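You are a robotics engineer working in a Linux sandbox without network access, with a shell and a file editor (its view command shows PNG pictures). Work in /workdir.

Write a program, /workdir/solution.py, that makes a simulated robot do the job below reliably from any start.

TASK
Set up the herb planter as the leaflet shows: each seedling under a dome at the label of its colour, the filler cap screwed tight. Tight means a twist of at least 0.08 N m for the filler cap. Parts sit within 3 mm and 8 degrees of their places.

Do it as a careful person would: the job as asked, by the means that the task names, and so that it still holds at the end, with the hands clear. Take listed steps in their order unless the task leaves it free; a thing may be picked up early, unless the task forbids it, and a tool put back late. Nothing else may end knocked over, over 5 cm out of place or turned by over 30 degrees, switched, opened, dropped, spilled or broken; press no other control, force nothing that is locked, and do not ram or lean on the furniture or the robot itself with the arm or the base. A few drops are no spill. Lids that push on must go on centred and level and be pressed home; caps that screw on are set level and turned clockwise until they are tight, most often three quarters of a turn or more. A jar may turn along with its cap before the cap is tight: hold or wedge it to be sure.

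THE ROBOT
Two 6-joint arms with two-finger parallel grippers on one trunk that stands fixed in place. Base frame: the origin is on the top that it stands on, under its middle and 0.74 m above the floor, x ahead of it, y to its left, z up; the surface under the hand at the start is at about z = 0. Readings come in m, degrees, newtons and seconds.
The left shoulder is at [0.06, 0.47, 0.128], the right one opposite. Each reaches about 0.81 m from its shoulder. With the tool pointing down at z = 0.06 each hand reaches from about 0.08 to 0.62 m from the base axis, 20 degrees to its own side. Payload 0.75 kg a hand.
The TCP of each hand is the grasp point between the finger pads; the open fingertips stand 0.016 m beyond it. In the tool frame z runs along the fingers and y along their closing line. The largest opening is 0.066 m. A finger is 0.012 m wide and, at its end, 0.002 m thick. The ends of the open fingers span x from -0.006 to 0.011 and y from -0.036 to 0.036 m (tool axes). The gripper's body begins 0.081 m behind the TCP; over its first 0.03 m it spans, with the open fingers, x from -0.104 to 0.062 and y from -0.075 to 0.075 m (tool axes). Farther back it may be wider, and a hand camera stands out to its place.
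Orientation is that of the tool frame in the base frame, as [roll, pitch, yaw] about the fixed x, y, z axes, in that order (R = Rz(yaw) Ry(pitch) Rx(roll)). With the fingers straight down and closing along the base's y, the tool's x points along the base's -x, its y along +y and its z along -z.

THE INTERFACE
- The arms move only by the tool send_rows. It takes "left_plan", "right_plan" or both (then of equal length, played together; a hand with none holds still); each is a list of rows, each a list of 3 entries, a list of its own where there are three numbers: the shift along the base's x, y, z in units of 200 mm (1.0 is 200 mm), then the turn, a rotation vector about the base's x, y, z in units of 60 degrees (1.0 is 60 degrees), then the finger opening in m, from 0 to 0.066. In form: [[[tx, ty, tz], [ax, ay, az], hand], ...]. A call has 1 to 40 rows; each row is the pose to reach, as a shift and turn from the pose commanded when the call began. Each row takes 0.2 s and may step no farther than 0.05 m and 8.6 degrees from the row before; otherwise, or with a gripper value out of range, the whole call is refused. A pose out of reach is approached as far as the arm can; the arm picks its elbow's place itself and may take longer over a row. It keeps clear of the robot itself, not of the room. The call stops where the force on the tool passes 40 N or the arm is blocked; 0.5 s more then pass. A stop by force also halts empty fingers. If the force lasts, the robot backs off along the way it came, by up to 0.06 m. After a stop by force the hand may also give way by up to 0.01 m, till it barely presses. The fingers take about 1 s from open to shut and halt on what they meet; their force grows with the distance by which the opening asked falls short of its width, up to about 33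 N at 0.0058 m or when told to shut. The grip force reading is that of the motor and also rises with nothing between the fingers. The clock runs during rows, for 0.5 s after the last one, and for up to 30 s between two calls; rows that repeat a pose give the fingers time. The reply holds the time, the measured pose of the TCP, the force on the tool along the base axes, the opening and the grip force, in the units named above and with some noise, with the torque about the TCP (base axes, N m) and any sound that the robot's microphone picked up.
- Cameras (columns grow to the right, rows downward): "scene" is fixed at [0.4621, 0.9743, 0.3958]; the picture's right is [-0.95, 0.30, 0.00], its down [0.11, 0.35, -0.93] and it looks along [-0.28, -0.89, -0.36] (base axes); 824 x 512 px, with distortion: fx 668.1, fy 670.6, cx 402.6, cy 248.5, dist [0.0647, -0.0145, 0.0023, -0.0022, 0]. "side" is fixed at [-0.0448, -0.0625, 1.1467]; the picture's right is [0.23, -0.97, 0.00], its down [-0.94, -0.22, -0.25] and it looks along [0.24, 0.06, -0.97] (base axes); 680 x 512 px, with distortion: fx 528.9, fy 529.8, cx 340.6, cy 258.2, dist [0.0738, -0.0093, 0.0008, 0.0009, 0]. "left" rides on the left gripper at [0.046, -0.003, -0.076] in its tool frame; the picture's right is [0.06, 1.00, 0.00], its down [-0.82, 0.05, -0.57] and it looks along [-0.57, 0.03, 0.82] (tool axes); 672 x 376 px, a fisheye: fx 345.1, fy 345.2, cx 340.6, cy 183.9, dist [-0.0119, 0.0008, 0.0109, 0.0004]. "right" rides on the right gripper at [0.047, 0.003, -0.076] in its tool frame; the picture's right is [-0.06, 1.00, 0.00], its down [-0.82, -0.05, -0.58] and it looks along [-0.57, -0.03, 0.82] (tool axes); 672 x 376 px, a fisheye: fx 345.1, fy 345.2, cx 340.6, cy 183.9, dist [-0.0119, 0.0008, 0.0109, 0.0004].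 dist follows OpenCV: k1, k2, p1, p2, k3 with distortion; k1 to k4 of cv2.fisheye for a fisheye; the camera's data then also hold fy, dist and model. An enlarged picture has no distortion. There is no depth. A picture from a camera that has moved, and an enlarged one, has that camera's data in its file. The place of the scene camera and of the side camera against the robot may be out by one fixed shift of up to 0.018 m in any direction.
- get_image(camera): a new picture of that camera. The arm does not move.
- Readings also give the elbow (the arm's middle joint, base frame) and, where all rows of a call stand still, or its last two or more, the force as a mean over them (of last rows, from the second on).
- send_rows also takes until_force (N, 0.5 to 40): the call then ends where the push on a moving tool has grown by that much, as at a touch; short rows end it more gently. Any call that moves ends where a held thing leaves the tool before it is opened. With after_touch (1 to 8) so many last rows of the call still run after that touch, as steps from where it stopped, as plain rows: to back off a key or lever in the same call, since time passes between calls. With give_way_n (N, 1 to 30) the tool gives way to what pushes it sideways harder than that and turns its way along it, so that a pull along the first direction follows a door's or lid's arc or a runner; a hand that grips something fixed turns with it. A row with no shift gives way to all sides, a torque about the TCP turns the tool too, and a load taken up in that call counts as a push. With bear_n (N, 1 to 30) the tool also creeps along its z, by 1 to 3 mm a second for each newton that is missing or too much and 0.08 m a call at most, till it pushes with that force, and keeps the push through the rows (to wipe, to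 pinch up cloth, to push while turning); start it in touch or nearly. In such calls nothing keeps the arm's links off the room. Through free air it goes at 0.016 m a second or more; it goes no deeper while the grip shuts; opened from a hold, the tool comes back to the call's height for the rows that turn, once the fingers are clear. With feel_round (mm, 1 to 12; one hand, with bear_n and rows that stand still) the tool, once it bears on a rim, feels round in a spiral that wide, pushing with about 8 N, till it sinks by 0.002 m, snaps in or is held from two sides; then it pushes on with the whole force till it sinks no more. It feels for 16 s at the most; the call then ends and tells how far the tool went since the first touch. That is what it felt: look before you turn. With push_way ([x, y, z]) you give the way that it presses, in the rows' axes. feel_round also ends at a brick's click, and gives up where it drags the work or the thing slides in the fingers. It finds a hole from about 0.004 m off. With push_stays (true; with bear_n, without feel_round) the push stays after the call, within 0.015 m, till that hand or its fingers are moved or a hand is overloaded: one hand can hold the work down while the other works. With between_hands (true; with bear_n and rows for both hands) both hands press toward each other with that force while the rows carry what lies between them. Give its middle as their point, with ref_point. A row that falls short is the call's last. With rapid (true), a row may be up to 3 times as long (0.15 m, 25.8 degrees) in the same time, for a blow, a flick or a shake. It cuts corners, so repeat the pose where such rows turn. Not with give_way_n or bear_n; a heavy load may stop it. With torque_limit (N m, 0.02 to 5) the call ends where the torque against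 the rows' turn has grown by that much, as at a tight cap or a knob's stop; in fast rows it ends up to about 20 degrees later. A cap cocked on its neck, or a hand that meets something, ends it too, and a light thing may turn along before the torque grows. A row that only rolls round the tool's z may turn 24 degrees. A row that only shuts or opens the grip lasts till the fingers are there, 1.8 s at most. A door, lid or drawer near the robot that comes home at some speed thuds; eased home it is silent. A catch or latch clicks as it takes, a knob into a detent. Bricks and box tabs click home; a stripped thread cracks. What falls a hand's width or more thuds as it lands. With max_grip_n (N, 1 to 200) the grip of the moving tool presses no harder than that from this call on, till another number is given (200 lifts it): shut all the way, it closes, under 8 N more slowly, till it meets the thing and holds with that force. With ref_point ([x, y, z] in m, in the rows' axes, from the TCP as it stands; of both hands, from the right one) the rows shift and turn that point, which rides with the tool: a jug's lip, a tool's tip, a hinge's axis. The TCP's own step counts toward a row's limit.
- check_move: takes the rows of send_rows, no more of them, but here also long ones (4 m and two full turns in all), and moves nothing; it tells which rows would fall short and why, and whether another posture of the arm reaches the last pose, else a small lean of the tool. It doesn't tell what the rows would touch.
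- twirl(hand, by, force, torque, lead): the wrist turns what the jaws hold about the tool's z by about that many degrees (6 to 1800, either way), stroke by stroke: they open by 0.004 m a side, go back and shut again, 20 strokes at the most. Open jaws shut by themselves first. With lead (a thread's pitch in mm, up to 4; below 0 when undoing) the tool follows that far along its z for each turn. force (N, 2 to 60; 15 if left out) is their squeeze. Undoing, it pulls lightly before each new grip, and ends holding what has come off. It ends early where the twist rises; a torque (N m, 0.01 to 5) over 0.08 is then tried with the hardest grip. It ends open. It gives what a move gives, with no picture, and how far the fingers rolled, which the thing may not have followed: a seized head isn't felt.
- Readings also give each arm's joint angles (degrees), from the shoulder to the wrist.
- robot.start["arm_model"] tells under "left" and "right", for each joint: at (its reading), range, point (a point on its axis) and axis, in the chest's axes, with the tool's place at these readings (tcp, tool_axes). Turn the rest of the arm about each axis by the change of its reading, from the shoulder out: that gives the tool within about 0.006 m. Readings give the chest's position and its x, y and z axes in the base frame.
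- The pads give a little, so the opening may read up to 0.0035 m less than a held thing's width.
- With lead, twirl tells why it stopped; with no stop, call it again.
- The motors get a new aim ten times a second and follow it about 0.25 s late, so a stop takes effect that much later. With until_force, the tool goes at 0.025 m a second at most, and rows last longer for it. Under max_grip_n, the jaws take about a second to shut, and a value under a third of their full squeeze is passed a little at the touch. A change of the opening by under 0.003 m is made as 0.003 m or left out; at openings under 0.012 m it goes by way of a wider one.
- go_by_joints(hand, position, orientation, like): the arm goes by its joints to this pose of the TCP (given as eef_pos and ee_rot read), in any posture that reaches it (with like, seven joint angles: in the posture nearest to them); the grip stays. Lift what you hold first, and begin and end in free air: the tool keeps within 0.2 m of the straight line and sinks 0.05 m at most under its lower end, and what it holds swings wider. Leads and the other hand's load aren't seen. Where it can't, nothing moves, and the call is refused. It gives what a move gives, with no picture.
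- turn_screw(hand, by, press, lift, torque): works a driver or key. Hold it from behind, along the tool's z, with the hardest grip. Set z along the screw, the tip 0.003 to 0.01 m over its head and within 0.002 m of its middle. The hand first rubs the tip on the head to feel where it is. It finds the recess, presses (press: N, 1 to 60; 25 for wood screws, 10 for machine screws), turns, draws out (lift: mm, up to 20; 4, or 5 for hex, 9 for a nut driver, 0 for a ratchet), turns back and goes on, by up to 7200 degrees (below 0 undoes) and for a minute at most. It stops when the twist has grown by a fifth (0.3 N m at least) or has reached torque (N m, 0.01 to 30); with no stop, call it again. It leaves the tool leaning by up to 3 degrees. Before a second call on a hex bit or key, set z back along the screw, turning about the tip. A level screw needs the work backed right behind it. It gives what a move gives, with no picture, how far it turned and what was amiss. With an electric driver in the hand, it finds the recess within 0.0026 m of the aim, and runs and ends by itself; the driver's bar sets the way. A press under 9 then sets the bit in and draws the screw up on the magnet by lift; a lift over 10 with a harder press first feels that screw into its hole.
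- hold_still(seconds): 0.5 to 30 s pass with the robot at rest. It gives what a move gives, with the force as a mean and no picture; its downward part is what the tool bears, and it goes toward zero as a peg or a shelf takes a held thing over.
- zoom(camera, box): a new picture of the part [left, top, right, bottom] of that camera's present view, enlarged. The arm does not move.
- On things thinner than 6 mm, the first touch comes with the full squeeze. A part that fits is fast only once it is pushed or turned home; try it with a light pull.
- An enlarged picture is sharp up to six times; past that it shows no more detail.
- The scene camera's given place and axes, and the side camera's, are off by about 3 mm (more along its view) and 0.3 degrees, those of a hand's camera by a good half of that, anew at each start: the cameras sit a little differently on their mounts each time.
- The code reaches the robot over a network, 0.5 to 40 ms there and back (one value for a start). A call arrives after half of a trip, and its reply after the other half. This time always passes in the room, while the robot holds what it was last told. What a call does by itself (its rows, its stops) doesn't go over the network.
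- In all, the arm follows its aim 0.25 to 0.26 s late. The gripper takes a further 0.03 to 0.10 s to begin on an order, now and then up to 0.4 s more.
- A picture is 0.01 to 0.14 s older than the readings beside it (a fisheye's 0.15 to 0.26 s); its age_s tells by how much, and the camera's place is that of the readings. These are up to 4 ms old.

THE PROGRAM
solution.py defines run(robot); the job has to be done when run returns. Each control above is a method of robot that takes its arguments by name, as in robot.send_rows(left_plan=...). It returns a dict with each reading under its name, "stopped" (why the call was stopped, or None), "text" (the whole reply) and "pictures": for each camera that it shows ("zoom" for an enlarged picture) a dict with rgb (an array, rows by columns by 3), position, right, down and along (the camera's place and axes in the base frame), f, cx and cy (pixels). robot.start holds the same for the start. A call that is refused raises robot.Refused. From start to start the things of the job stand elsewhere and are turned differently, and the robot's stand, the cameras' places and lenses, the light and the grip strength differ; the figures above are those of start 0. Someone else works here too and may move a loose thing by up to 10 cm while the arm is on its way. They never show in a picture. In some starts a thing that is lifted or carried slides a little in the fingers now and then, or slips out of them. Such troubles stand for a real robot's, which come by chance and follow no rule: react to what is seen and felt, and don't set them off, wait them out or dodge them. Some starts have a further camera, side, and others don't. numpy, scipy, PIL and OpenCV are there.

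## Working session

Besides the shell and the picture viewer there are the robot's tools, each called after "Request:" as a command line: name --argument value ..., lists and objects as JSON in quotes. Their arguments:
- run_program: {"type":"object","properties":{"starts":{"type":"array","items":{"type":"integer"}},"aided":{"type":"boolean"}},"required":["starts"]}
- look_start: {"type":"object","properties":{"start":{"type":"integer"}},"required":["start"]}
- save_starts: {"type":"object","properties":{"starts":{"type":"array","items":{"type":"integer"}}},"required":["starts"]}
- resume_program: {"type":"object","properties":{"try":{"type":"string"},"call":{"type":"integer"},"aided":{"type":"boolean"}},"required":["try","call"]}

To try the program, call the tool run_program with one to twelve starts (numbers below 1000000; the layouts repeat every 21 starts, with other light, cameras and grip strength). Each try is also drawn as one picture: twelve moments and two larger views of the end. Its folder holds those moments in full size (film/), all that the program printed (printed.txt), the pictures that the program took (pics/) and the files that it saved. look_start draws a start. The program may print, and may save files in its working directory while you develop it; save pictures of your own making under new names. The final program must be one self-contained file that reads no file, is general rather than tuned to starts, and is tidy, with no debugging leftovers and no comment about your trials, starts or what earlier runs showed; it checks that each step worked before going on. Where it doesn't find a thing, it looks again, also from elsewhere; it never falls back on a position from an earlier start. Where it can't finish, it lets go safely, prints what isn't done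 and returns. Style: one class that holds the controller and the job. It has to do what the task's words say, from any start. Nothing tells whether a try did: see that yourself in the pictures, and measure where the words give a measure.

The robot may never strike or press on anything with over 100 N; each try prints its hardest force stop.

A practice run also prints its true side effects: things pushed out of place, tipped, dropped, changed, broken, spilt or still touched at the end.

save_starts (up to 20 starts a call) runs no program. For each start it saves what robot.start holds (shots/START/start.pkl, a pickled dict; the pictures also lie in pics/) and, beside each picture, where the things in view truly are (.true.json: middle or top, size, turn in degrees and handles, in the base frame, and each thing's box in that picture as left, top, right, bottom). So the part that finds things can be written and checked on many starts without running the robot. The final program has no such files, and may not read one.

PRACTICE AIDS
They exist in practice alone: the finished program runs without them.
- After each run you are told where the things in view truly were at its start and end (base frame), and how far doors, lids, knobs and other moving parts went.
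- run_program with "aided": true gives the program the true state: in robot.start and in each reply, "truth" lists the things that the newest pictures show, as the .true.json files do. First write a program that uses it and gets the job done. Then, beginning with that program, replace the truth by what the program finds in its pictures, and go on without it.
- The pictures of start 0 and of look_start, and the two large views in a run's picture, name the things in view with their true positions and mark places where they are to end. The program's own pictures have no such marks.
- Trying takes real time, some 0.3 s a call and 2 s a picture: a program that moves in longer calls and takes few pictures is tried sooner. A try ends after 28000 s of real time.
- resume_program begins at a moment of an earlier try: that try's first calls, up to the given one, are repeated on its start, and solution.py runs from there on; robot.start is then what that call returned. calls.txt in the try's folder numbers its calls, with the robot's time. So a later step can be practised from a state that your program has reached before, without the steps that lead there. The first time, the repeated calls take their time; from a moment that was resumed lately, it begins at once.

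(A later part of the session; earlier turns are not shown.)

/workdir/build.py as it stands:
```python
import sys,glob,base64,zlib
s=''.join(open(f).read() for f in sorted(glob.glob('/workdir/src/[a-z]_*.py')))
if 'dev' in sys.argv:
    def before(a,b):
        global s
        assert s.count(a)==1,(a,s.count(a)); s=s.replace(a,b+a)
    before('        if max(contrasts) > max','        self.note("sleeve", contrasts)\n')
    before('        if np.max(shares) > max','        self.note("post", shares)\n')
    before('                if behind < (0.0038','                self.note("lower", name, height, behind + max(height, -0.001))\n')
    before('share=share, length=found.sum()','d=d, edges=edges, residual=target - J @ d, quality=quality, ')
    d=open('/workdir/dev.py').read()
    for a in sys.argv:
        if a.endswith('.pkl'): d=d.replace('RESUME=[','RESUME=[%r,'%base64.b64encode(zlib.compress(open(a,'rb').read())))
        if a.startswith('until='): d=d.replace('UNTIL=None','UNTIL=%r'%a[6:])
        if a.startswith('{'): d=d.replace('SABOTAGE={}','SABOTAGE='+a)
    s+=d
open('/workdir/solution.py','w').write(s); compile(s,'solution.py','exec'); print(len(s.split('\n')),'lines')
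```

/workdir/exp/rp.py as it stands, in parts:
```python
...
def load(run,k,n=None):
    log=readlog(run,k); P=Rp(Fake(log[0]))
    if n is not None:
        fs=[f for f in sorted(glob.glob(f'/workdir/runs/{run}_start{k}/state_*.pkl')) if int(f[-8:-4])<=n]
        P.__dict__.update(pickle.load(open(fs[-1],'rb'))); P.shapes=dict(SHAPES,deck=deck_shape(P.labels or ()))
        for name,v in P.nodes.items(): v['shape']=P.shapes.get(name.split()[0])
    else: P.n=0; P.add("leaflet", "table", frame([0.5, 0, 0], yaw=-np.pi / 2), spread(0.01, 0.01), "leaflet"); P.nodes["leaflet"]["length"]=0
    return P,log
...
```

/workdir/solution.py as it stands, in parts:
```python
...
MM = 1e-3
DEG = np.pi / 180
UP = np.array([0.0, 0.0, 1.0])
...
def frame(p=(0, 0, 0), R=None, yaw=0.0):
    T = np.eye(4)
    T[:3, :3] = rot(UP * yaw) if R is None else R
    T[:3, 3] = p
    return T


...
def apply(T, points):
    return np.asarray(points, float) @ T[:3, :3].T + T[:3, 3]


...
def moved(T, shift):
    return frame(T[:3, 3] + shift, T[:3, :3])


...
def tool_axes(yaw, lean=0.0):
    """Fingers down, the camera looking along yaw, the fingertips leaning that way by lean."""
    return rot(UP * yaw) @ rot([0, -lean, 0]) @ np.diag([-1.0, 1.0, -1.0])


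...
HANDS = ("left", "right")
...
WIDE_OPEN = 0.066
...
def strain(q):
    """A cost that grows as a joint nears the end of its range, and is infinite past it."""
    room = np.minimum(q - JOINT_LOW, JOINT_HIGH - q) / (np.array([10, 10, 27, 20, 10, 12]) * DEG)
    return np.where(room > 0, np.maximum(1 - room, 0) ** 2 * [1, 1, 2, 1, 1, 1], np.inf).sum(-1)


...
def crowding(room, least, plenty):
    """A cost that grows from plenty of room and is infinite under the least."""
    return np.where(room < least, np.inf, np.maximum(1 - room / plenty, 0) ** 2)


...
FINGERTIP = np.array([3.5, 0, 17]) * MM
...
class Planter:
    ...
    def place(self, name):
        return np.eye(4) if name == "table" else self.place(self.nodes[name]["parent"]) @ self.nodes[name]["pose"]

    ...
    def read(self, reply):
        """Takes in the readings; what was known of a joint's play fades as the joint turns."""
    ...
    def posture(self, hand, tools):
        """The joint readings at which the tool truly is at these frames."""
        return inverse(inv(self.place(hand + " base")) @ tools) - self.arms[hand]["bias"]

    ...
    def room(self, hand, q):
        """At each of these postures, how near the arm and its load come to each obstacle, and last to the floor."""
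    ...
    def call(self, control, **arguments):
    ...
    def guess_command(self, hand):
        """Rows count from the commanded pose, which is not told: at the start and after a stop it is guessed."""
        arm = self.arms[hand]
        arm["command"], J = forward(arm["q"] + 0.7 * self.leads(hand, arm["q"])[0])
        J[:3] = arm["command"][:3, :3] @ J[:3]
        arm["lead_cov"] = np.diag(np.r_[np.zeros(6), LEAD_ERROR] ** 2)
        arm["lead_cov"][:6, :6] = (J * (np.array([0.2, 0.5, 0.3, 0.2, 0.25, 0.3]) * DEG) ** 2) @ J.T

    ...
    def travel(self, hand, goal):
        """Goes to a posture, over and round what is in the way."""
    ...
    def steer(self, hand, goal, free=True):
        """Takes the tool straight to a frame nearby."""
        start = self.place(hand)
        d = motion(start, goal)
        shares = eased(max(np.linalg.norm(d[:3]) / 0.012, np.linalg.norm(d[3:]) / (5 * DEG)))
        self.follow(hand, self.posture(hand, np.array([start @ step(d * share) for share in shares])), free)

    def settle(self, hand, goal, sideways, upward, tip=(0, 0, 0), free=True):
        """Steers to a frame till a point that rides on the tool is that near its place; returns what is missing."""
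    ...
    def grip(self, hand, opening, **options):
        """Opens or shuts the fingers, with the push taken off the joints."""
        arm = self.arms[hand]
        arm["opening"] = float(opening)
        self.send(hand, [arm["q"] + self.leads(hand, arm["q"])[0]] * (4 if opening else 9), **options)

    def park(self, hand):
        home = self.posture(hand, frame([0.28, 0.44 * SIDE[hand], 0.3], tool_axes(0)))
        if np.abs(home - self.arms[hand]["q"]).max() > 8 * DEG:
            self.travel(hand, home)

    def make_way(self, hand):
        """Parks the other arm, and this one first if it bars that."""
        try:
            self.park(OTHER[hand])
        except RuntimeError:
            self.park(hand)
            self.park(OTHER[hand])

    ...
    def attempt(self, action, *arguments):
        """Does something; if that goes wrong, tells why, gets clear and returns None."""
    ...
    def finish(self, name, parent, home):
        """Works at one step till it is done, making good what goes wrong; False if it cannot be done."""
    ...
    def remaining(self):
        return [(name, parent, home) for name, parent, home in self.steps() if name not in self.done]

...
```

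```bash
cd /workdir; ls start0/pics; python3 - <<'EOF'
import json,glob
f=sorted(glob.glob('/workdir/shots/0/pics/*scene*.true.json'))
print(f)
d=json.load(open(f[0]))
print(json.dumps(d)[:900])
EOF
```

```text
000_left.json
000_left.png
000_right.json
000_right.png
000_scene.json
000_scene.png
000_side.json
000_side.png
['/workdir/shots/0/pics/000_scene.true.json']
{"time_s": 0.0, "things": [{"name": "planter tank", "centre": [0.218, 0.074, 0.035], "size": [0.3, 0.13, 0.07], "yaw": -94.0, "tilt": 0, "foot_top_z": [0.0, 0.07], "box": [324, 189, 451, 307]}, {"name": "level float", "centre": [0.525, -0.233, 0.045], "size": [0.024, 0.024, 0.089], "yaw": 39.0, "tilt": 0, "foot_top_z": [0.0, 0.089], "box": [159, 171, 175, 221]}, {"name": "planter deck", "centre": [0.384, 0.065, 0.021], "size": [0.3, 0.13, 0.042], "yaw": -91.0, "tilt": 0, "foot_top_z": [0.0, 0.042], "box": [218, 228, 333, 321]}, {"name": "planting cup", "centre": [0.071, 0.277, 0.024], "size": [0.058, 0.058, 0.048], "yaw": -131.0, "tilt": 0, "foot_top_z": [0.0, 0.048], "box": [510, 265, 556, 313]}, {"name": "basil seedling", "centre": [0.31, 0.299, 0.044], "size": [0.038, 0.038, 0.079], "yaw": -90.0, "tilt": 0, "foot_top_z": [0.004, 0.083], "box": [340, 274, 373, 331]}, {"name": "seedling
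```

View /workdir/start0/pics/000_side.png

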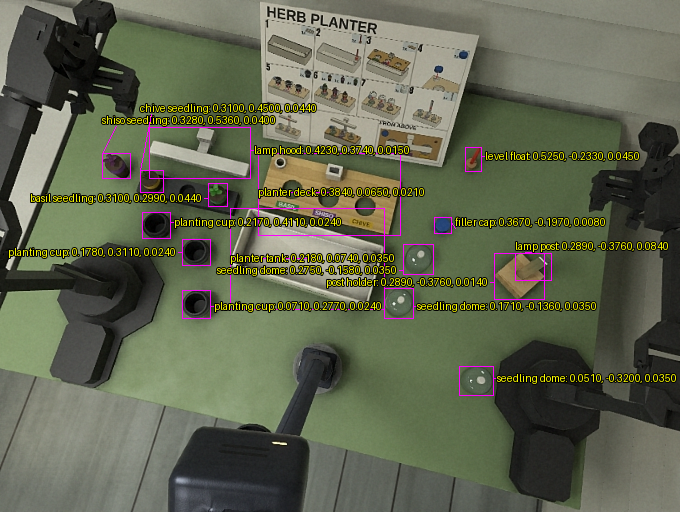

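```bash
cd /workdir && cat dev.py | cut -c1-200; ls runs/041_start176 | head -50 | tr '\n' ' '; tail -3 runs/041_start176/calls.txt; grep -h -o -i -E "sound[^;]{0,60}|click[^;]{0,40}|heard[^;]{0,60}" runs/0[34]*/dev.txt | sort | uniq -c | sort -rn | head
```

```text
# ================================================================== development wrapper (not in the final program)
import pickle, time, traceback, os, base64, zlib
np.set_printoptions(precision=2, suppress=True, linewidth=220, floatmode='fixed', sign=' ')
KIND={'planter tank':'tank','planter deck':'deck','level float':'float','planting cup':'cup','basil seedling':'green','shiso seedling':'purple','chive seedling':'yellow','seedling dome':'dome','lamp p
def truthT(t):
    T=frame([t['centre'][0],t['centre'][1],t['foot_top_z'][0]],yaw=t['yaw']*DEG)
    return T@frame([0,.0295,0]) if t['name']=='lamp hood' else T
RESUME=[]
UNTIL=None
SABOTAGE={}
class Dev(Planter):
    def __init__(s,robot):
        s.n=0; s.t0=time.time(); s.f=open('dev.txt','w'); s.logf=open('log.pkl','wb'); s.truth=robot.start.get('truth') or []; s.time=0; s.im=None
        s.seen=[dict(t) for t in s.truth]; os.makedirs('v',exist_ok=True); s.keep('start',{},robot.start); s.resumed=bool(RESUME)
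        if RESUME:
            s.__dict__.update(min((pickle.loads(zlib.decompress(base64.b64decode(x))) for x in RESUME),key=lambda d:sum(np.linalg.norm(d['arms'][h]['tool'][:3,3]-robot.start[h+'_eef_pos']) for h in HA
            robot.start=dict(robot.start,pictures=s.lenses); s.shapes=dict(SHAPES,deck=deck_shape(s.labels or ()))
            for n,v in s.nodes.items(): v['shape']=s.shapes.get(n.split()[0]); v['how']=HANDLING.get(n.split()[0])
            s.fixtures=[(MAST,np.eye(4))]+[(ARM_BASE,frame(a['shoulder'][:3,3]*[1,1,0])) for a in s.arms.values()]
        else:
            s.lenses={h:dict(robot.start['pictures'][h],rgb=np.zeros(robot.start['pictures'][h]['rgb'].shape[:2],bool)) for h in HANDS}; super().__init__(robot)
    def keep(s,control,args,r):
        pickle.dump(dict(r,control=control,args=args,n=s.n,pictures={c:dict(p) for c,p in r.get('pictures',{}).items() if control in('start','get_image','zoom')}),s.logf); s.logf.flush()
    def note(s,*a):
        print('%4d %5.0f %5.0f'%(s.n,s.time,time.time()-s.t0),*[('%.4f'%x if isinstance(x,float) else x) for x in a],file=s.f,flush=True)
    def call(s,control,**a):
        s.n+=1
        try: r=super().call(control,**a)
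        except RuntimeError: s.n-=1; raise
        s.keep(control,a,r); s.time=r.get('t',s.time)
        if 'truth' in r: s.truth=r['truth']
        extra=[l for l in r['text'].split('\n') if l and 'joints allow' not in l and not l.startswith(('left_','right_','chest','t:'))]
        if control=='send_rows' and (r.get('stopped') or extra): s.note('REPLY',r.get('stopped'),extra)
        return r
    def flush_view(s):
        if s.im is not None: cv2.imwrite(s.im[0],s.im[1],[cv2.IMWRITE_JPEG_QUALITY,85])
        s.im=None
    def look(s,hand,*a,**k):
        s.flush_view(); v=super().look(hand,*a,**k); sc=2 if v['blur']==1 else 1
        s.im=['v/%04d.jpg'%s.n,cv2.resize(np.clip(v['rgb'][...,::-1]*1.2,0,255).astype(np.uint8),None,fx=sc,fy=sc,interpolation=cv2.INTER_CUBIC),sc]
        cv2.putText(s.im[1],'%d %s'%(s.n,hand),(5,20),0,.7,(0,255,255),2); s.note('look',hand,'zoom' if sc==1 else '','tcp',s.place(hand)[:3,3]*1e3); return v
    def measure(s,view,name,*leeway):
        r=super().measure(view,name,*leeway); s.fits.append(r); return r
    fits=[]
    def true_of(s,name):
        kind=name.split()[0]; c=[t for t in s.truth if KIND.get(t['name'])==kind]
        if c: mid=apply(s.place(name),SHAPES[kind]['middle']); return min(c,key=lambda t:np.linalg.norm(mid-t['centre']))
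    def true_error(s,name):
        kind=name.split()[0]; T=s.place(name); t=s.true_of(name)
        if not t: return ''
        e=(apply(T,SHAPES[kind]['middle'])-t['centre'])/MM
        return 'err %s tilt %.1f/%s'%(e,tilt(T)/DEG,t['tilt'])+(' yaw %.1f'%(wrap(heading(T)-t['yaw']*DEG,2*np.pi/SYMMETRY[kind])/DEG) if kind in SYMMETRY else '')
    def track(s,view,name,leeway=None):
        s.fits=[]; ok=super().track(view,name,leeway); rs=[r for r in s.fits if r]
        if rs:
            r=rs[-1] if len(rs)>1 and rs[-1]['share']>rs[0]['share']+.08 else rs[0]; sc=s.im[2] if s.im else 1
            for u,q,e in zip(project(view['lens'],apply(r['pose'],r['edges']['P'])),r['quality'],r['residual']) if s.im else ():
                cv2.circle(s.im[1],tuple(int(x) for x in np.round(((u+.5)*sc-.5)*8)),7,(0,255,0) if q>.25 and abs(e)<1.2*view['blur'] else (0,0,255) if q>.25 else (255,0,255),-1,shift=3)
            s.note('   ',name.ljust(7),ok,'sh %.2f len %3d shown %.2f chi %4.1f'%(r['share'],r['length'],r['shown'],r['surprise']),'d',r['d'][:3]/MM,r['d'][3:]/DEG,s.true_error(name),*(['foot',(inv(s.
        elif leeway is not None: s.note('   ',name.ljust(7),ok)
        return ok
    def search(s,view,name):
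        super().search(view,name)
        if name in s.things(): s.note('FOUND',name,s.place(name)[:3,3]/MM,s.true_error(name))
    def search_fallen(s,view,name):
        t=time.time(); s.note('FALLEN?',name); super().search_fallen(view,name)
        if name in s.things(): s.note('FOUND fallen',name,s.place(name)[:3,3]/MM,s.true_error(name))
    def pick(s,hand,name,hold):
        super().pick(hand,name,hold); rng=s.__dict__.setdefault('rng',np.random.default_rng(int(abs(s.arms['left']['mount'][:3].sum())*1e7)))
        if name not in s.__dict__.setdefault('spoilt',[]) and rng.random()<SABOTAGE.get(name.split()[0],0):
            s.spoilt.append(name); T=s.place(hand); w=rng.standard_normal(3)*[1,1,0]; goal=s.place('tank')[:3,3]; d=(goal-T[:3,3])*[1,1,0]
            shift=unit(d)*rng.choice([0,.03,.06,np.linalg.norm(d)],p=[.25,.3,.3,.15])+UP*rng.uniform(.01,.05)
            if np.linalg.norm(shift)>.1: shift[2]=max(0,.13-s.place(name)[2,3])
            q=s.posture(hand,frame(T[:3,3]+shift,rot(unit(w)*rng.uniform(10,28)*DEG)@T[:3,:3]))
            if np.isfinite(strain(q)) and s.room(hand,q).min()>.004:
                s.travel(hand,q); s.note('SABOTAGE',name,s.place(name)[:3,3]/MM,'tilt %.0f'%(tilt(s.place(name))/DEG)); s.grip(hand,WIDE_OPEN); s.arms[hand]['opening']=0.
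                raise RuntimeError('sabotage')
    def steer(s,hand,goal,free=True):
        super().steer(hand,goal,free); m=(goal-s.place(hand))[:3,3]; s.note('steer',hand,'free' if free else 'touch','miss',m/MM,'rot',motion(s.place(hand),goal)[3:]/DEG,'z %.1f'%(goal[2,3]/MM))
    def twist(s,hand,angle):
        q=s.arms[hand]['q'][5]; ok=super().twist(hand,angle); s.note('screw',(s.arms[hand]['q'][5]-q)/DEG,angle/DEG,ok,'z %.1f'%(s.nodes['cap']['pose'][2,3]/MM)); return ok
    def wiggle(s,hand,name,*a):
        s.note('WIGGLE',name,a[-1]); super().wiggle(hand,name,*a)
    def lower(s,hand,name,parent,home):
        if name=='post' and 'postz' in SABOTAGE: s.nodes[name]['pose']=s.nodes[name]['pose']@frame(UP*SABOTAGE['postz'])
        s.note('OVER',name,parent,motion(s.place(parent)@home,s.place(name))/np.r_[[MM]*3,[DEG]*3],s.true_error(name),'|',s.true_error(parent) if parent!='table' else ''); return super().lower(hand,na
    def dropped(s,hand):
        name=s.arms[hand]['holds']; s.note('DROPPED',name,s.place(name)[:3,3]/MM); super().dropped(hand); s.note('DROPPED to',s.nodes[name]['parent'])
    def travel(s,hand,goal):
        super().travel(hand,goal); s.note('travel',hand,'miss',(goal-s.arms[hand]['q'])/DEG,'q',s.arms[hand]['q']/DEG)
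    def grip(s,hand,opening,**k):
        super().grip(hand,opening,**k); s.note('grip',hand,float(opening),'width %.1f'%(s.arms[hand]['width']/MM))
    def doubt(s,a,b):
        d=super().doubt(a,b); s.note('doubt',a,b,'%.2f'%(d[0]/MM)); return d
    def plan(s,name,goal):
        w=super().plan(name,goal); s.note('PLAN',name,w['hand'],'lean %.0f'%(np.arcsin(w['grip']['hold'][2,0])/DEG),'w %.0f z %.0f'%(w['grip']['width']/MM,w['grip']['point'][2]/MM),'cost %.1f'%w['cost
    def attempt(s,action,*a):
        def logged(*a):
            try: return action(*a)
            except RuntimeError as e: s.note('TROUBLE',e); raise
            except ValueError: s.note('TROUBLE BUG',traceback.format_exc()[-700:].replace('\n',' | ')); raise
        return super().attempt(logged,*a)
    def state(s):
        for h,a in s.arms.items(): s.note(h,'offsets',a['error'][:6]/DEG,'base',(s.place(h+' base')[:3,3]-a['shoulder'][:3,3])/MM,'mount',motion(a['mount'],s.nodes[h+' camera']['pose'])[:3]/MM)
        for name in s.things():
            s.note('  =',name.ljust(7),s.nodes[name]['parent'].ljust(7),s.nodes[name]['pose'][:3,3]/MM,'yaw %.1f'%(heading(s.nodes[name]['pose'])/DEG),s.true_error(name) if name not in('leaflet','slee
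    def save(s,tag):
        keep={k:v for k,v in s.__dict__.items() if k not in('robot','f','logf','im','fits','t0','shapes','fixtures')}
        keep['nodes']={k:dict(v,shape=None) for k,v in s.nodes.items()}
        pickle.dump(keep,open('state_%04d.pkl'%s.n,'wb')); s.note('STATE',tag,s.n)
    def survey(s):
        if not s.resumed: super().survey(); s.state(); s.note('MISSING',s.missing())
    def finish(s,name,parent,home):
        s.save('before '+name); ok=super().finish(name,parent,home)
        s.note('DONE' if ok else 'FAILED',name,*((motion(home,s.nodes[name]['pose'])[:3]/MM,motion(home,s.nodes[name]['pose'])[3:]/DEG,s.true_of(name)) if name in s.nodes else ()))
        if UNTIL in(name,'one'): raise SystemExit
        if not ok and SABOTAGE and name!='deck': s.__dict__.setdefault('skipped',[]).append(name); return True
        return ok
    def remaining(s):
        sk=s.__dict__.get('skipped',[]); return [x for x in super().remaining() if x[0] not in sk and x[1] not in sk]
    def run(s):
        try: super().run()
        except SystemExit: pass
        except Exception:
            s.note(traceback.format_exc()); print(traceback.format_exc()[-600:])
        finally:
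            s.flush_view(); s.state(); print('calls',s.n,'real %.0f'%(time.time()-s.t0))
def run(robot):
    Dev(robot).run()
calls.txt dev.txt film film.png log.pkl pics printed.txt solution.py state_0045.pkl state_0077.pkl state_0104.pkl state_0185.pkl state_0206.pkl state_0227.pkl state_0251.pkl state_0271.pkl state_0293.pkl state_0319.pkl state_0346.pkl state_0368.pkl state_0388.pkl state_0414.pkl v 451 1144.0 s send_rows
452 1144.1 s get_image
453 1150.6 s send_rows
      1 heard: thud', 'stopped in row 9 (left hand): the held thing left 
      1 heard: thud', 'stopped in row 7 (right hand): the held thing left
      1 heard: thud', 'stopped in row 36 (right hand): the held thing lef
```

```bash
cd /workdir && python3 build.py dev runs/041_start176/state_0414.pkl && cat >> solution.py <<'EOF'

class Probe(Dev):
    def show(s,tag):
        s.call('get_image',camera='scene')
        print(tag,[(t['name'].split()[-1],t['centre'],t['tilt']) for t in s.truth if t['name'] in('lamp hood','lamp post','planter deck')])
    def press(s,tag,point,force):
        best=None
        for hand in HANDS:
            tools=np.array([frame(point+UP*0.03,tool_axes(y*DEG,l*DEG)) for y in range(0,360,15) for l in(0,10,20)])
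            tools[:,:3,3]-=tools[:,:3,:3]@FINGERTIP
            q=s.posture(hand,tools); s.arms[hand]['width']=0.0
            c=strain(q)+crowding(s.room(hand,q).min(-1),0.004,0.02)+np.arccos(-tools[:,2,2].clip(-1,1))*3
            k=c.argmin()
            if best is None or c[k]<best[0]: best=(c[k],hand,tools[k])
        _,hand,T=best; s.make_way(hand); s.grip(hand,0.006)
        s.travel(hand,s.posture(hand,T)); s.settle(hand,moved(T,-UP*0.027),1*MM,1*MM,FINGERTIP,free=False)
        row=[[0,0,0],[0,0,0],0.006]
        for f in (force/2,force):
            r=s.call('send_rows',**{hand+'_plan':[row]*30},bear_n=f)
            print(tag,hand,f,r[hand+'_contact_force'],r[hand+'_eef_pos'],[l[:200] for l in r['text'].split('\n') if l and not l.startswith(('left_','right_','chest','t:','truth'))][:3])
        s.guess_command(hand); s.steer(hand,moved(s.place(hand),UP*0.07),free=False); s.grip(hand,WIDE_OPEN); s.park(hand)
    def run(s):
        s.finish(*s.remaining()[0]); s.show('before')
        s.attempt(s.press,'hood',apply(s.place('hood'),[0,0,0.030]),30); s.show('after hood')
        s.attempt(s.press,'deck',apply(s.place('deck'),[-0.095,0.045,0.014]),30); s.show('after deck')
def run(robot):
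    Probe(robot).run()
EOF
python3 -c "compile(open('/workdir/solution.py').read(),'s','exec')"
```

```text
2331 lines
```

Request:
resume_program --try "041_start176" --call 414 --aided true

```text
start 176: the program ran to its end; ended at 1185 s after 53 calls; force stops 2, the hardest at 44 N; side effects: none; picture: runs/043_start176/film.png
truly, at the start (base frame, m): planter tank middle [0.193, 0.01, 0.035], turned -71.0 degrees; level float middle [0.326, -0.294, 0.045], turned -144.0 degrees; planter deck middle [0.417, 0.016, 0.021], turned -93.0 degrees; planting cup middle [0.14, 0.237, 0.024], turned 118.0 degrees; basil seedling middle [0.376, 0.266, 0.044], turned -92.0 degrees; seedling dome middle [0.233, -0.239, 0.035], turned -84.0 degrees; planting cup middle [0.166, 0.332, 0.024], turned 19.0 degrees; shiso seedling middle [0.326, 0.501, 0.04], turned 160.0 degrees; seedling dome middle [0.043, -0.292, 0.035], turned 76.0 degrees; planting cup middle [0.273, 0.241, 0.024], turned -115.0 degrees; chive seedling middle [0.378, 0.341, 0.044], turned -22.0 degrees; seedling dome middle [0.366, -0.43, 0.035], turned 169.0 degrees; lamp post middle [0.463, -0.343, 0.084], turned -73.0 degrees; lamp hood middle [0.562, 0.316, 0.015], turned -168.0 degrees; filler cap middle [0.394, -0.23, 0.008], turned -59.0 degrees; seedling holder middle [0.378, 0.341, 0.012], turned -92.0 degrees
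truly, at the end (base frame, m): planter tank middle [0.193, 0.01, 0.035], turned -71.0 degrees; level float middle [0.27, -0.094, 0.053], turned -111.0 degrees; planter deck middle [0.192, 0.01, 0.085], turned -71.0 degrees; planting cup middle [0.181, 0.007, 0.066], turned 78.0 degrees; basil seedling middle [0.154, 0.086, 0.086], turned -133.0 degrees; seedling dome middle [0.181, 0.008, 0.116], turned -66.0 degrees; planting cup middle [0.209, -0.075, 0.066], turned -143.0 degrees; shiso seedling middle [0.18, 0.007, 0.086], turned 103.0 degrees; seedling dome middle [0.208, -0.075, 0.116], turned 35.0 degrees; planting cup middle [0.153, 0.086, 0.066], turned -143.0 degrees; chive seedling middle [0.208, -0.076, 0.086], turned 132.0 degrees; seedling dome middle [0.154, 0.087, 0.116], turned 98.0 degrees; lamp post middle [0.232, 0.024, 0.159], turned 109.0 degrees; lamp hood middle [0.202, 0.014, 0.228], turned -71.0 degrees; filler cap middle [0.19, 0.143, 0.086], turned 4.0 degrees; seedling holder middle [0.378, 0.341, 0.012], turned -92.0 degrees
before [('deck', [0.192, 0.011, 0.085], 0), ('post', [0.232, 0.024, 0.159], 2), ('hood', [0.202, 0.014, 0.228], 3)]
hood left 15.0 [4.0, -10.9, 28.5] [0.2278, 0.0155, 0.2644] ["left joints allow a turn about the tool's z of: [180.0, -160.0]"]
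hood left 30 [-4.1, 10.9, -5.9] [0.2283, 0.0147, 0.2651] ["left joints allow a turn about the tool's z of: [180.0, -160.0]", 'stops so far: 1, the hardest at 40 N', 'stopped in row 4 (left hand): the force on the tool passed its limit at 40 N (the readings are from after the stop); the commanded pose is now the measured one']
after hood [('deck', [0.192, 0.01, 0.085], 0), ('post', [0.232, 0.023, 0.159], 2), ('hood', [0.203, 0.012, 0.228], 3)]
deck left 15.0 [1.8, 5.5, 20.7] [0.2014, 0.1045, 0.098] ["left joints allow a turn about the tool's z of: [70.0, -270.0]", 'stops so far: 1, the hardest at 40 N']
deck left 30 [-0.4, 4.6, 1.6] [0.2015, 0.1028, 0.0986] ["left joints allow a turn about the tool's z of: [70.0, -270.0]", 'stops so far: 2, the hardest at 44 N', 'stopped in row 4 (left hand): the force on the tool passed its limit at 44 N (the readings are from after the stop); the commanded pose is now the measured one']
after deck [('deck', [0.192, 0.01, 0.085], 0), ('post', [0.232, 0.024, 0.159], 2), ('hood', [0.202, 0.014, 0.228], 4)]
```

```bash
cd /workdir && cp tmp/final_042.py solution.py && for k in 165 170 176; do echo == $k; grep -E "screw|torque" runs/041_start$k/dev.txt | cut -c1-210; done; grep -h " screw " runs/0{36,37,39,41}_*/dev.txt | grep True | awk '{print $5,$6,$9}' | tr '\n' ';' | cut -c1-1200
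```

```text
== 165
 159   449   459 screw 307.1135 310.0000 False z 18.8
 182   514   527 REPLY stopped in row 14 (right hand): the torque grew by the amount asked; the commanded pose is now the measured one ['stopped in row 14 (right hand): the torque grew by the amount asked; the 
 183   515   529 REPLY stopped in row 3 (right hand): the torque grew by the amount asked; the commanded pose is now the measured one ['stopped in row 3 (right hand): the torque grew by the amount asked; the co
 185   520   535 screw 245.1979 310.0000 True z 16.3
== 170
 199   562   548 screw 306.9036 310.0000 False z 18.9
 221   622   613 REPLY stopped in row 17 (left hand): the torque grew by the amount asked; the commanded pose is now the measured one ['stopped in row 17 (left hand): the torque grew by the amount asked; the co
 222   623   615 REPLY stopped in row 3 (left hand): the torque grew by the amount asked; the commanded pose is now the measured one ['stopped in row 3 (left hand): the torque grew by the amount asked; the comm
 224   626   618 REPLY stopped in row 4 (left hand): the torque grew by the amount asked; the commanded pose is now the measured one ['stopped in row 4 (left hand): the torque grew by the amount asked; the comm
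 224   626   618 screw 247.5047 310.0000 True z 16.2
== 176
 156   425   428 screw 306.8322 310.0000 False z 18.8
 178   486   499 REPLY stopped in row 15 (left hand): the torque grew by the amount asked; the commanded pose is now the measured one ['stopped in row 15 (left hand): the torque grew by the amount asked; the co
 179   487   501 REPLY stopped in row 3 (left hand): the torque grew by the amount asked; the commanded pose is now the measured one ['stopped in row 3 (left hand): the torque grew by the amount asked; the comm
 181   491   506 REPLY stopped in row 6 (left hand): the torque grew by the amount asked; the commanded pose is now the measured one ['stopped in row 6 (left hand): the torque grew by the amount asked; the comm
 181   491   506 screw 245.6654 310.0000 True z 16.5
246.6592 310.0000 16.1;243.7684 310.0000 16.1;237.8158 310.0000 15.9;249.6052 310.0000 16.0;252.0186 310.0000 16.2;235.6406 310.0000 16.3;239.4915 310.0000 16.0;245.7628 310.0000 16.0;251.9052 310.0000 16.2;246.6333 310.0000 16.2;248.5678 310.0000 16.0;237.8117 310.0000 16.4;244.2085 310.0000 16.2;248.7297 310.0000 16.0;250.6529 310.0000 16.5;245.9535 310.0000 16.1;242.5335 310.0000 16.0;251.2218 310.0000 16.1;246.1013 310.0000 16.2;240.3076 310.0000 15.9;245.3125 310.0000 16.4;243.2665 310.0000 16.0;240.6091 310.0000 16.5;250.4884 310.0000 16.1;245.7731 310.0000 16.2;246.6467 310.0000 16.2;243.6545 310.0000 16.4;245.3290 310.0000 16.1;254.6615 310.0000 16.4;231.4521 240.0000 15.9;239.2522 310.0000 16.0;246.3133 310.0000 16.3;257.8490 310.0000 16.5;243.0496 310.0000 16.1;243.0040 310.0000 16.2;245.1979 310.0000 16.3;239.1872 310.0000 16.1;243.6923 310.0000 16.0;239.8585 310.0000 16.1;246.2669 310.0000 16.4;247.5047 310.0000 16.2;240.9247 310.0000 15.6;266.0878 310.0000 16.1;244.3127 310.0000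 16.2;238.0531 310.0000 16.3;241.1669 310.0000 16.1;245.6654 310.0000 16.5;
```

```bash
cd /workdir && python3 - <<'EOF'
import glob,numpy as np
for f in ['runs/041_start176/calls.txt']+sorted(glob.glob('runs/042_*/calls.txt')):
    R=[l.split() for l in open(f) if l[0].isdigit()]
    t=np.array([float(r[1]) for r in R]); c=[r[3] for r in R]; d=np.r_[0,np.diff(t)]
    runs=[];k=0
    while k<len(c):
        j=k
        while j<len(c) and c[j]=='send_rows': j+=1
        if j-k>=14 and (d[k:j]>4).sum()>=4: runs.append((k,j))
        k=j+1
    print(f.split('/')[1],len(runs),[(R[k][0],R[j-1][0]) for k,j in runs][:4],' '.join('%.1f'%x for x in d[runs[1][0]:runs[1][1]][-11:]) if len(runs)>1 else '')
EOF
```

```text
041_start176 2 [('140', '159'), ('168', '184')] 4.5 1.4 4.6 1.3 4.7 1.2 1.3 2.6 1.3 2.2 1.3
042_start177 2 [('134', '152'), ('161', '179')] 6.6 1.3 7.8 1.3 5.9 1.0 1.4 1.5 1.3 2.2 1.3
042_start178 2 [('155', '174'), ('183', '206')] 5.4 1.3 6.6 1.3 1.1 1.1 1.3 2.4 1.3 2.2 1.4
042_start179 2 [('173', '191'), ('200', '216')] 5.0 1.4 5.3 1.4 5.0 1.0 1.4 1.7 1.4 2.1 1.4
042_start180 2 [('134', '152'), ('161', '177')] 5.0 1.3 5.4 1.4 5.0 1.1 1.3 1.4 1.4 2.2 1.3
042_start181 2 [('173', '191'), ('200', '216')] 5.3 1.4 5.8 1.3 4.8 1.2 1.3 2.0 1.4 2.1 1.4
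042_start182 2 [('147', '166'), ('176', '194')] 7.0 1.3 5.4 1.3 2.7 1.4 1.3 2.8 1.3 2.2 1.3
042_start183 2 [('158', '176'), ('185', '202')] 1.4 4.5 1.4 3.9 1.8 1.4 1.4 1.7 1.4 2.1 1.3
042_start184 2 [('139', '158'), ('167', '186')] 7.4 1.4 4.9 1.4 3.5 1.0 1.3 1.6 1.3 2.2 1.3
042_start185 2 [('140', '158'), ('167', '183')] 6.2 1.3 5.7 1.4 4.3 1.0 1.4 3.1 1.3 2.2 1.3
042_start186 2 [('144', '162'), ('171', '187')] 4.6 1.3 4.6 1.3 6.0 1.0 1.3 1.3 1.3 2.2 1.3
042_start187 2 [('134', '154'), ('163', '180')] 5.3 1.4 6.5 1.4 6.5 1.2 1.3 1.9 1.3 2.2 1.3
042_start188 2 [('206', '224'), ('233', '249')] 7.7 1.4 6.1 1.3 5.4 0.9 1.4 1.4 1.3 2.2 1.3
```

```bash
cd /workdir && python3 build.py dev
```

```text
2331 lines
```

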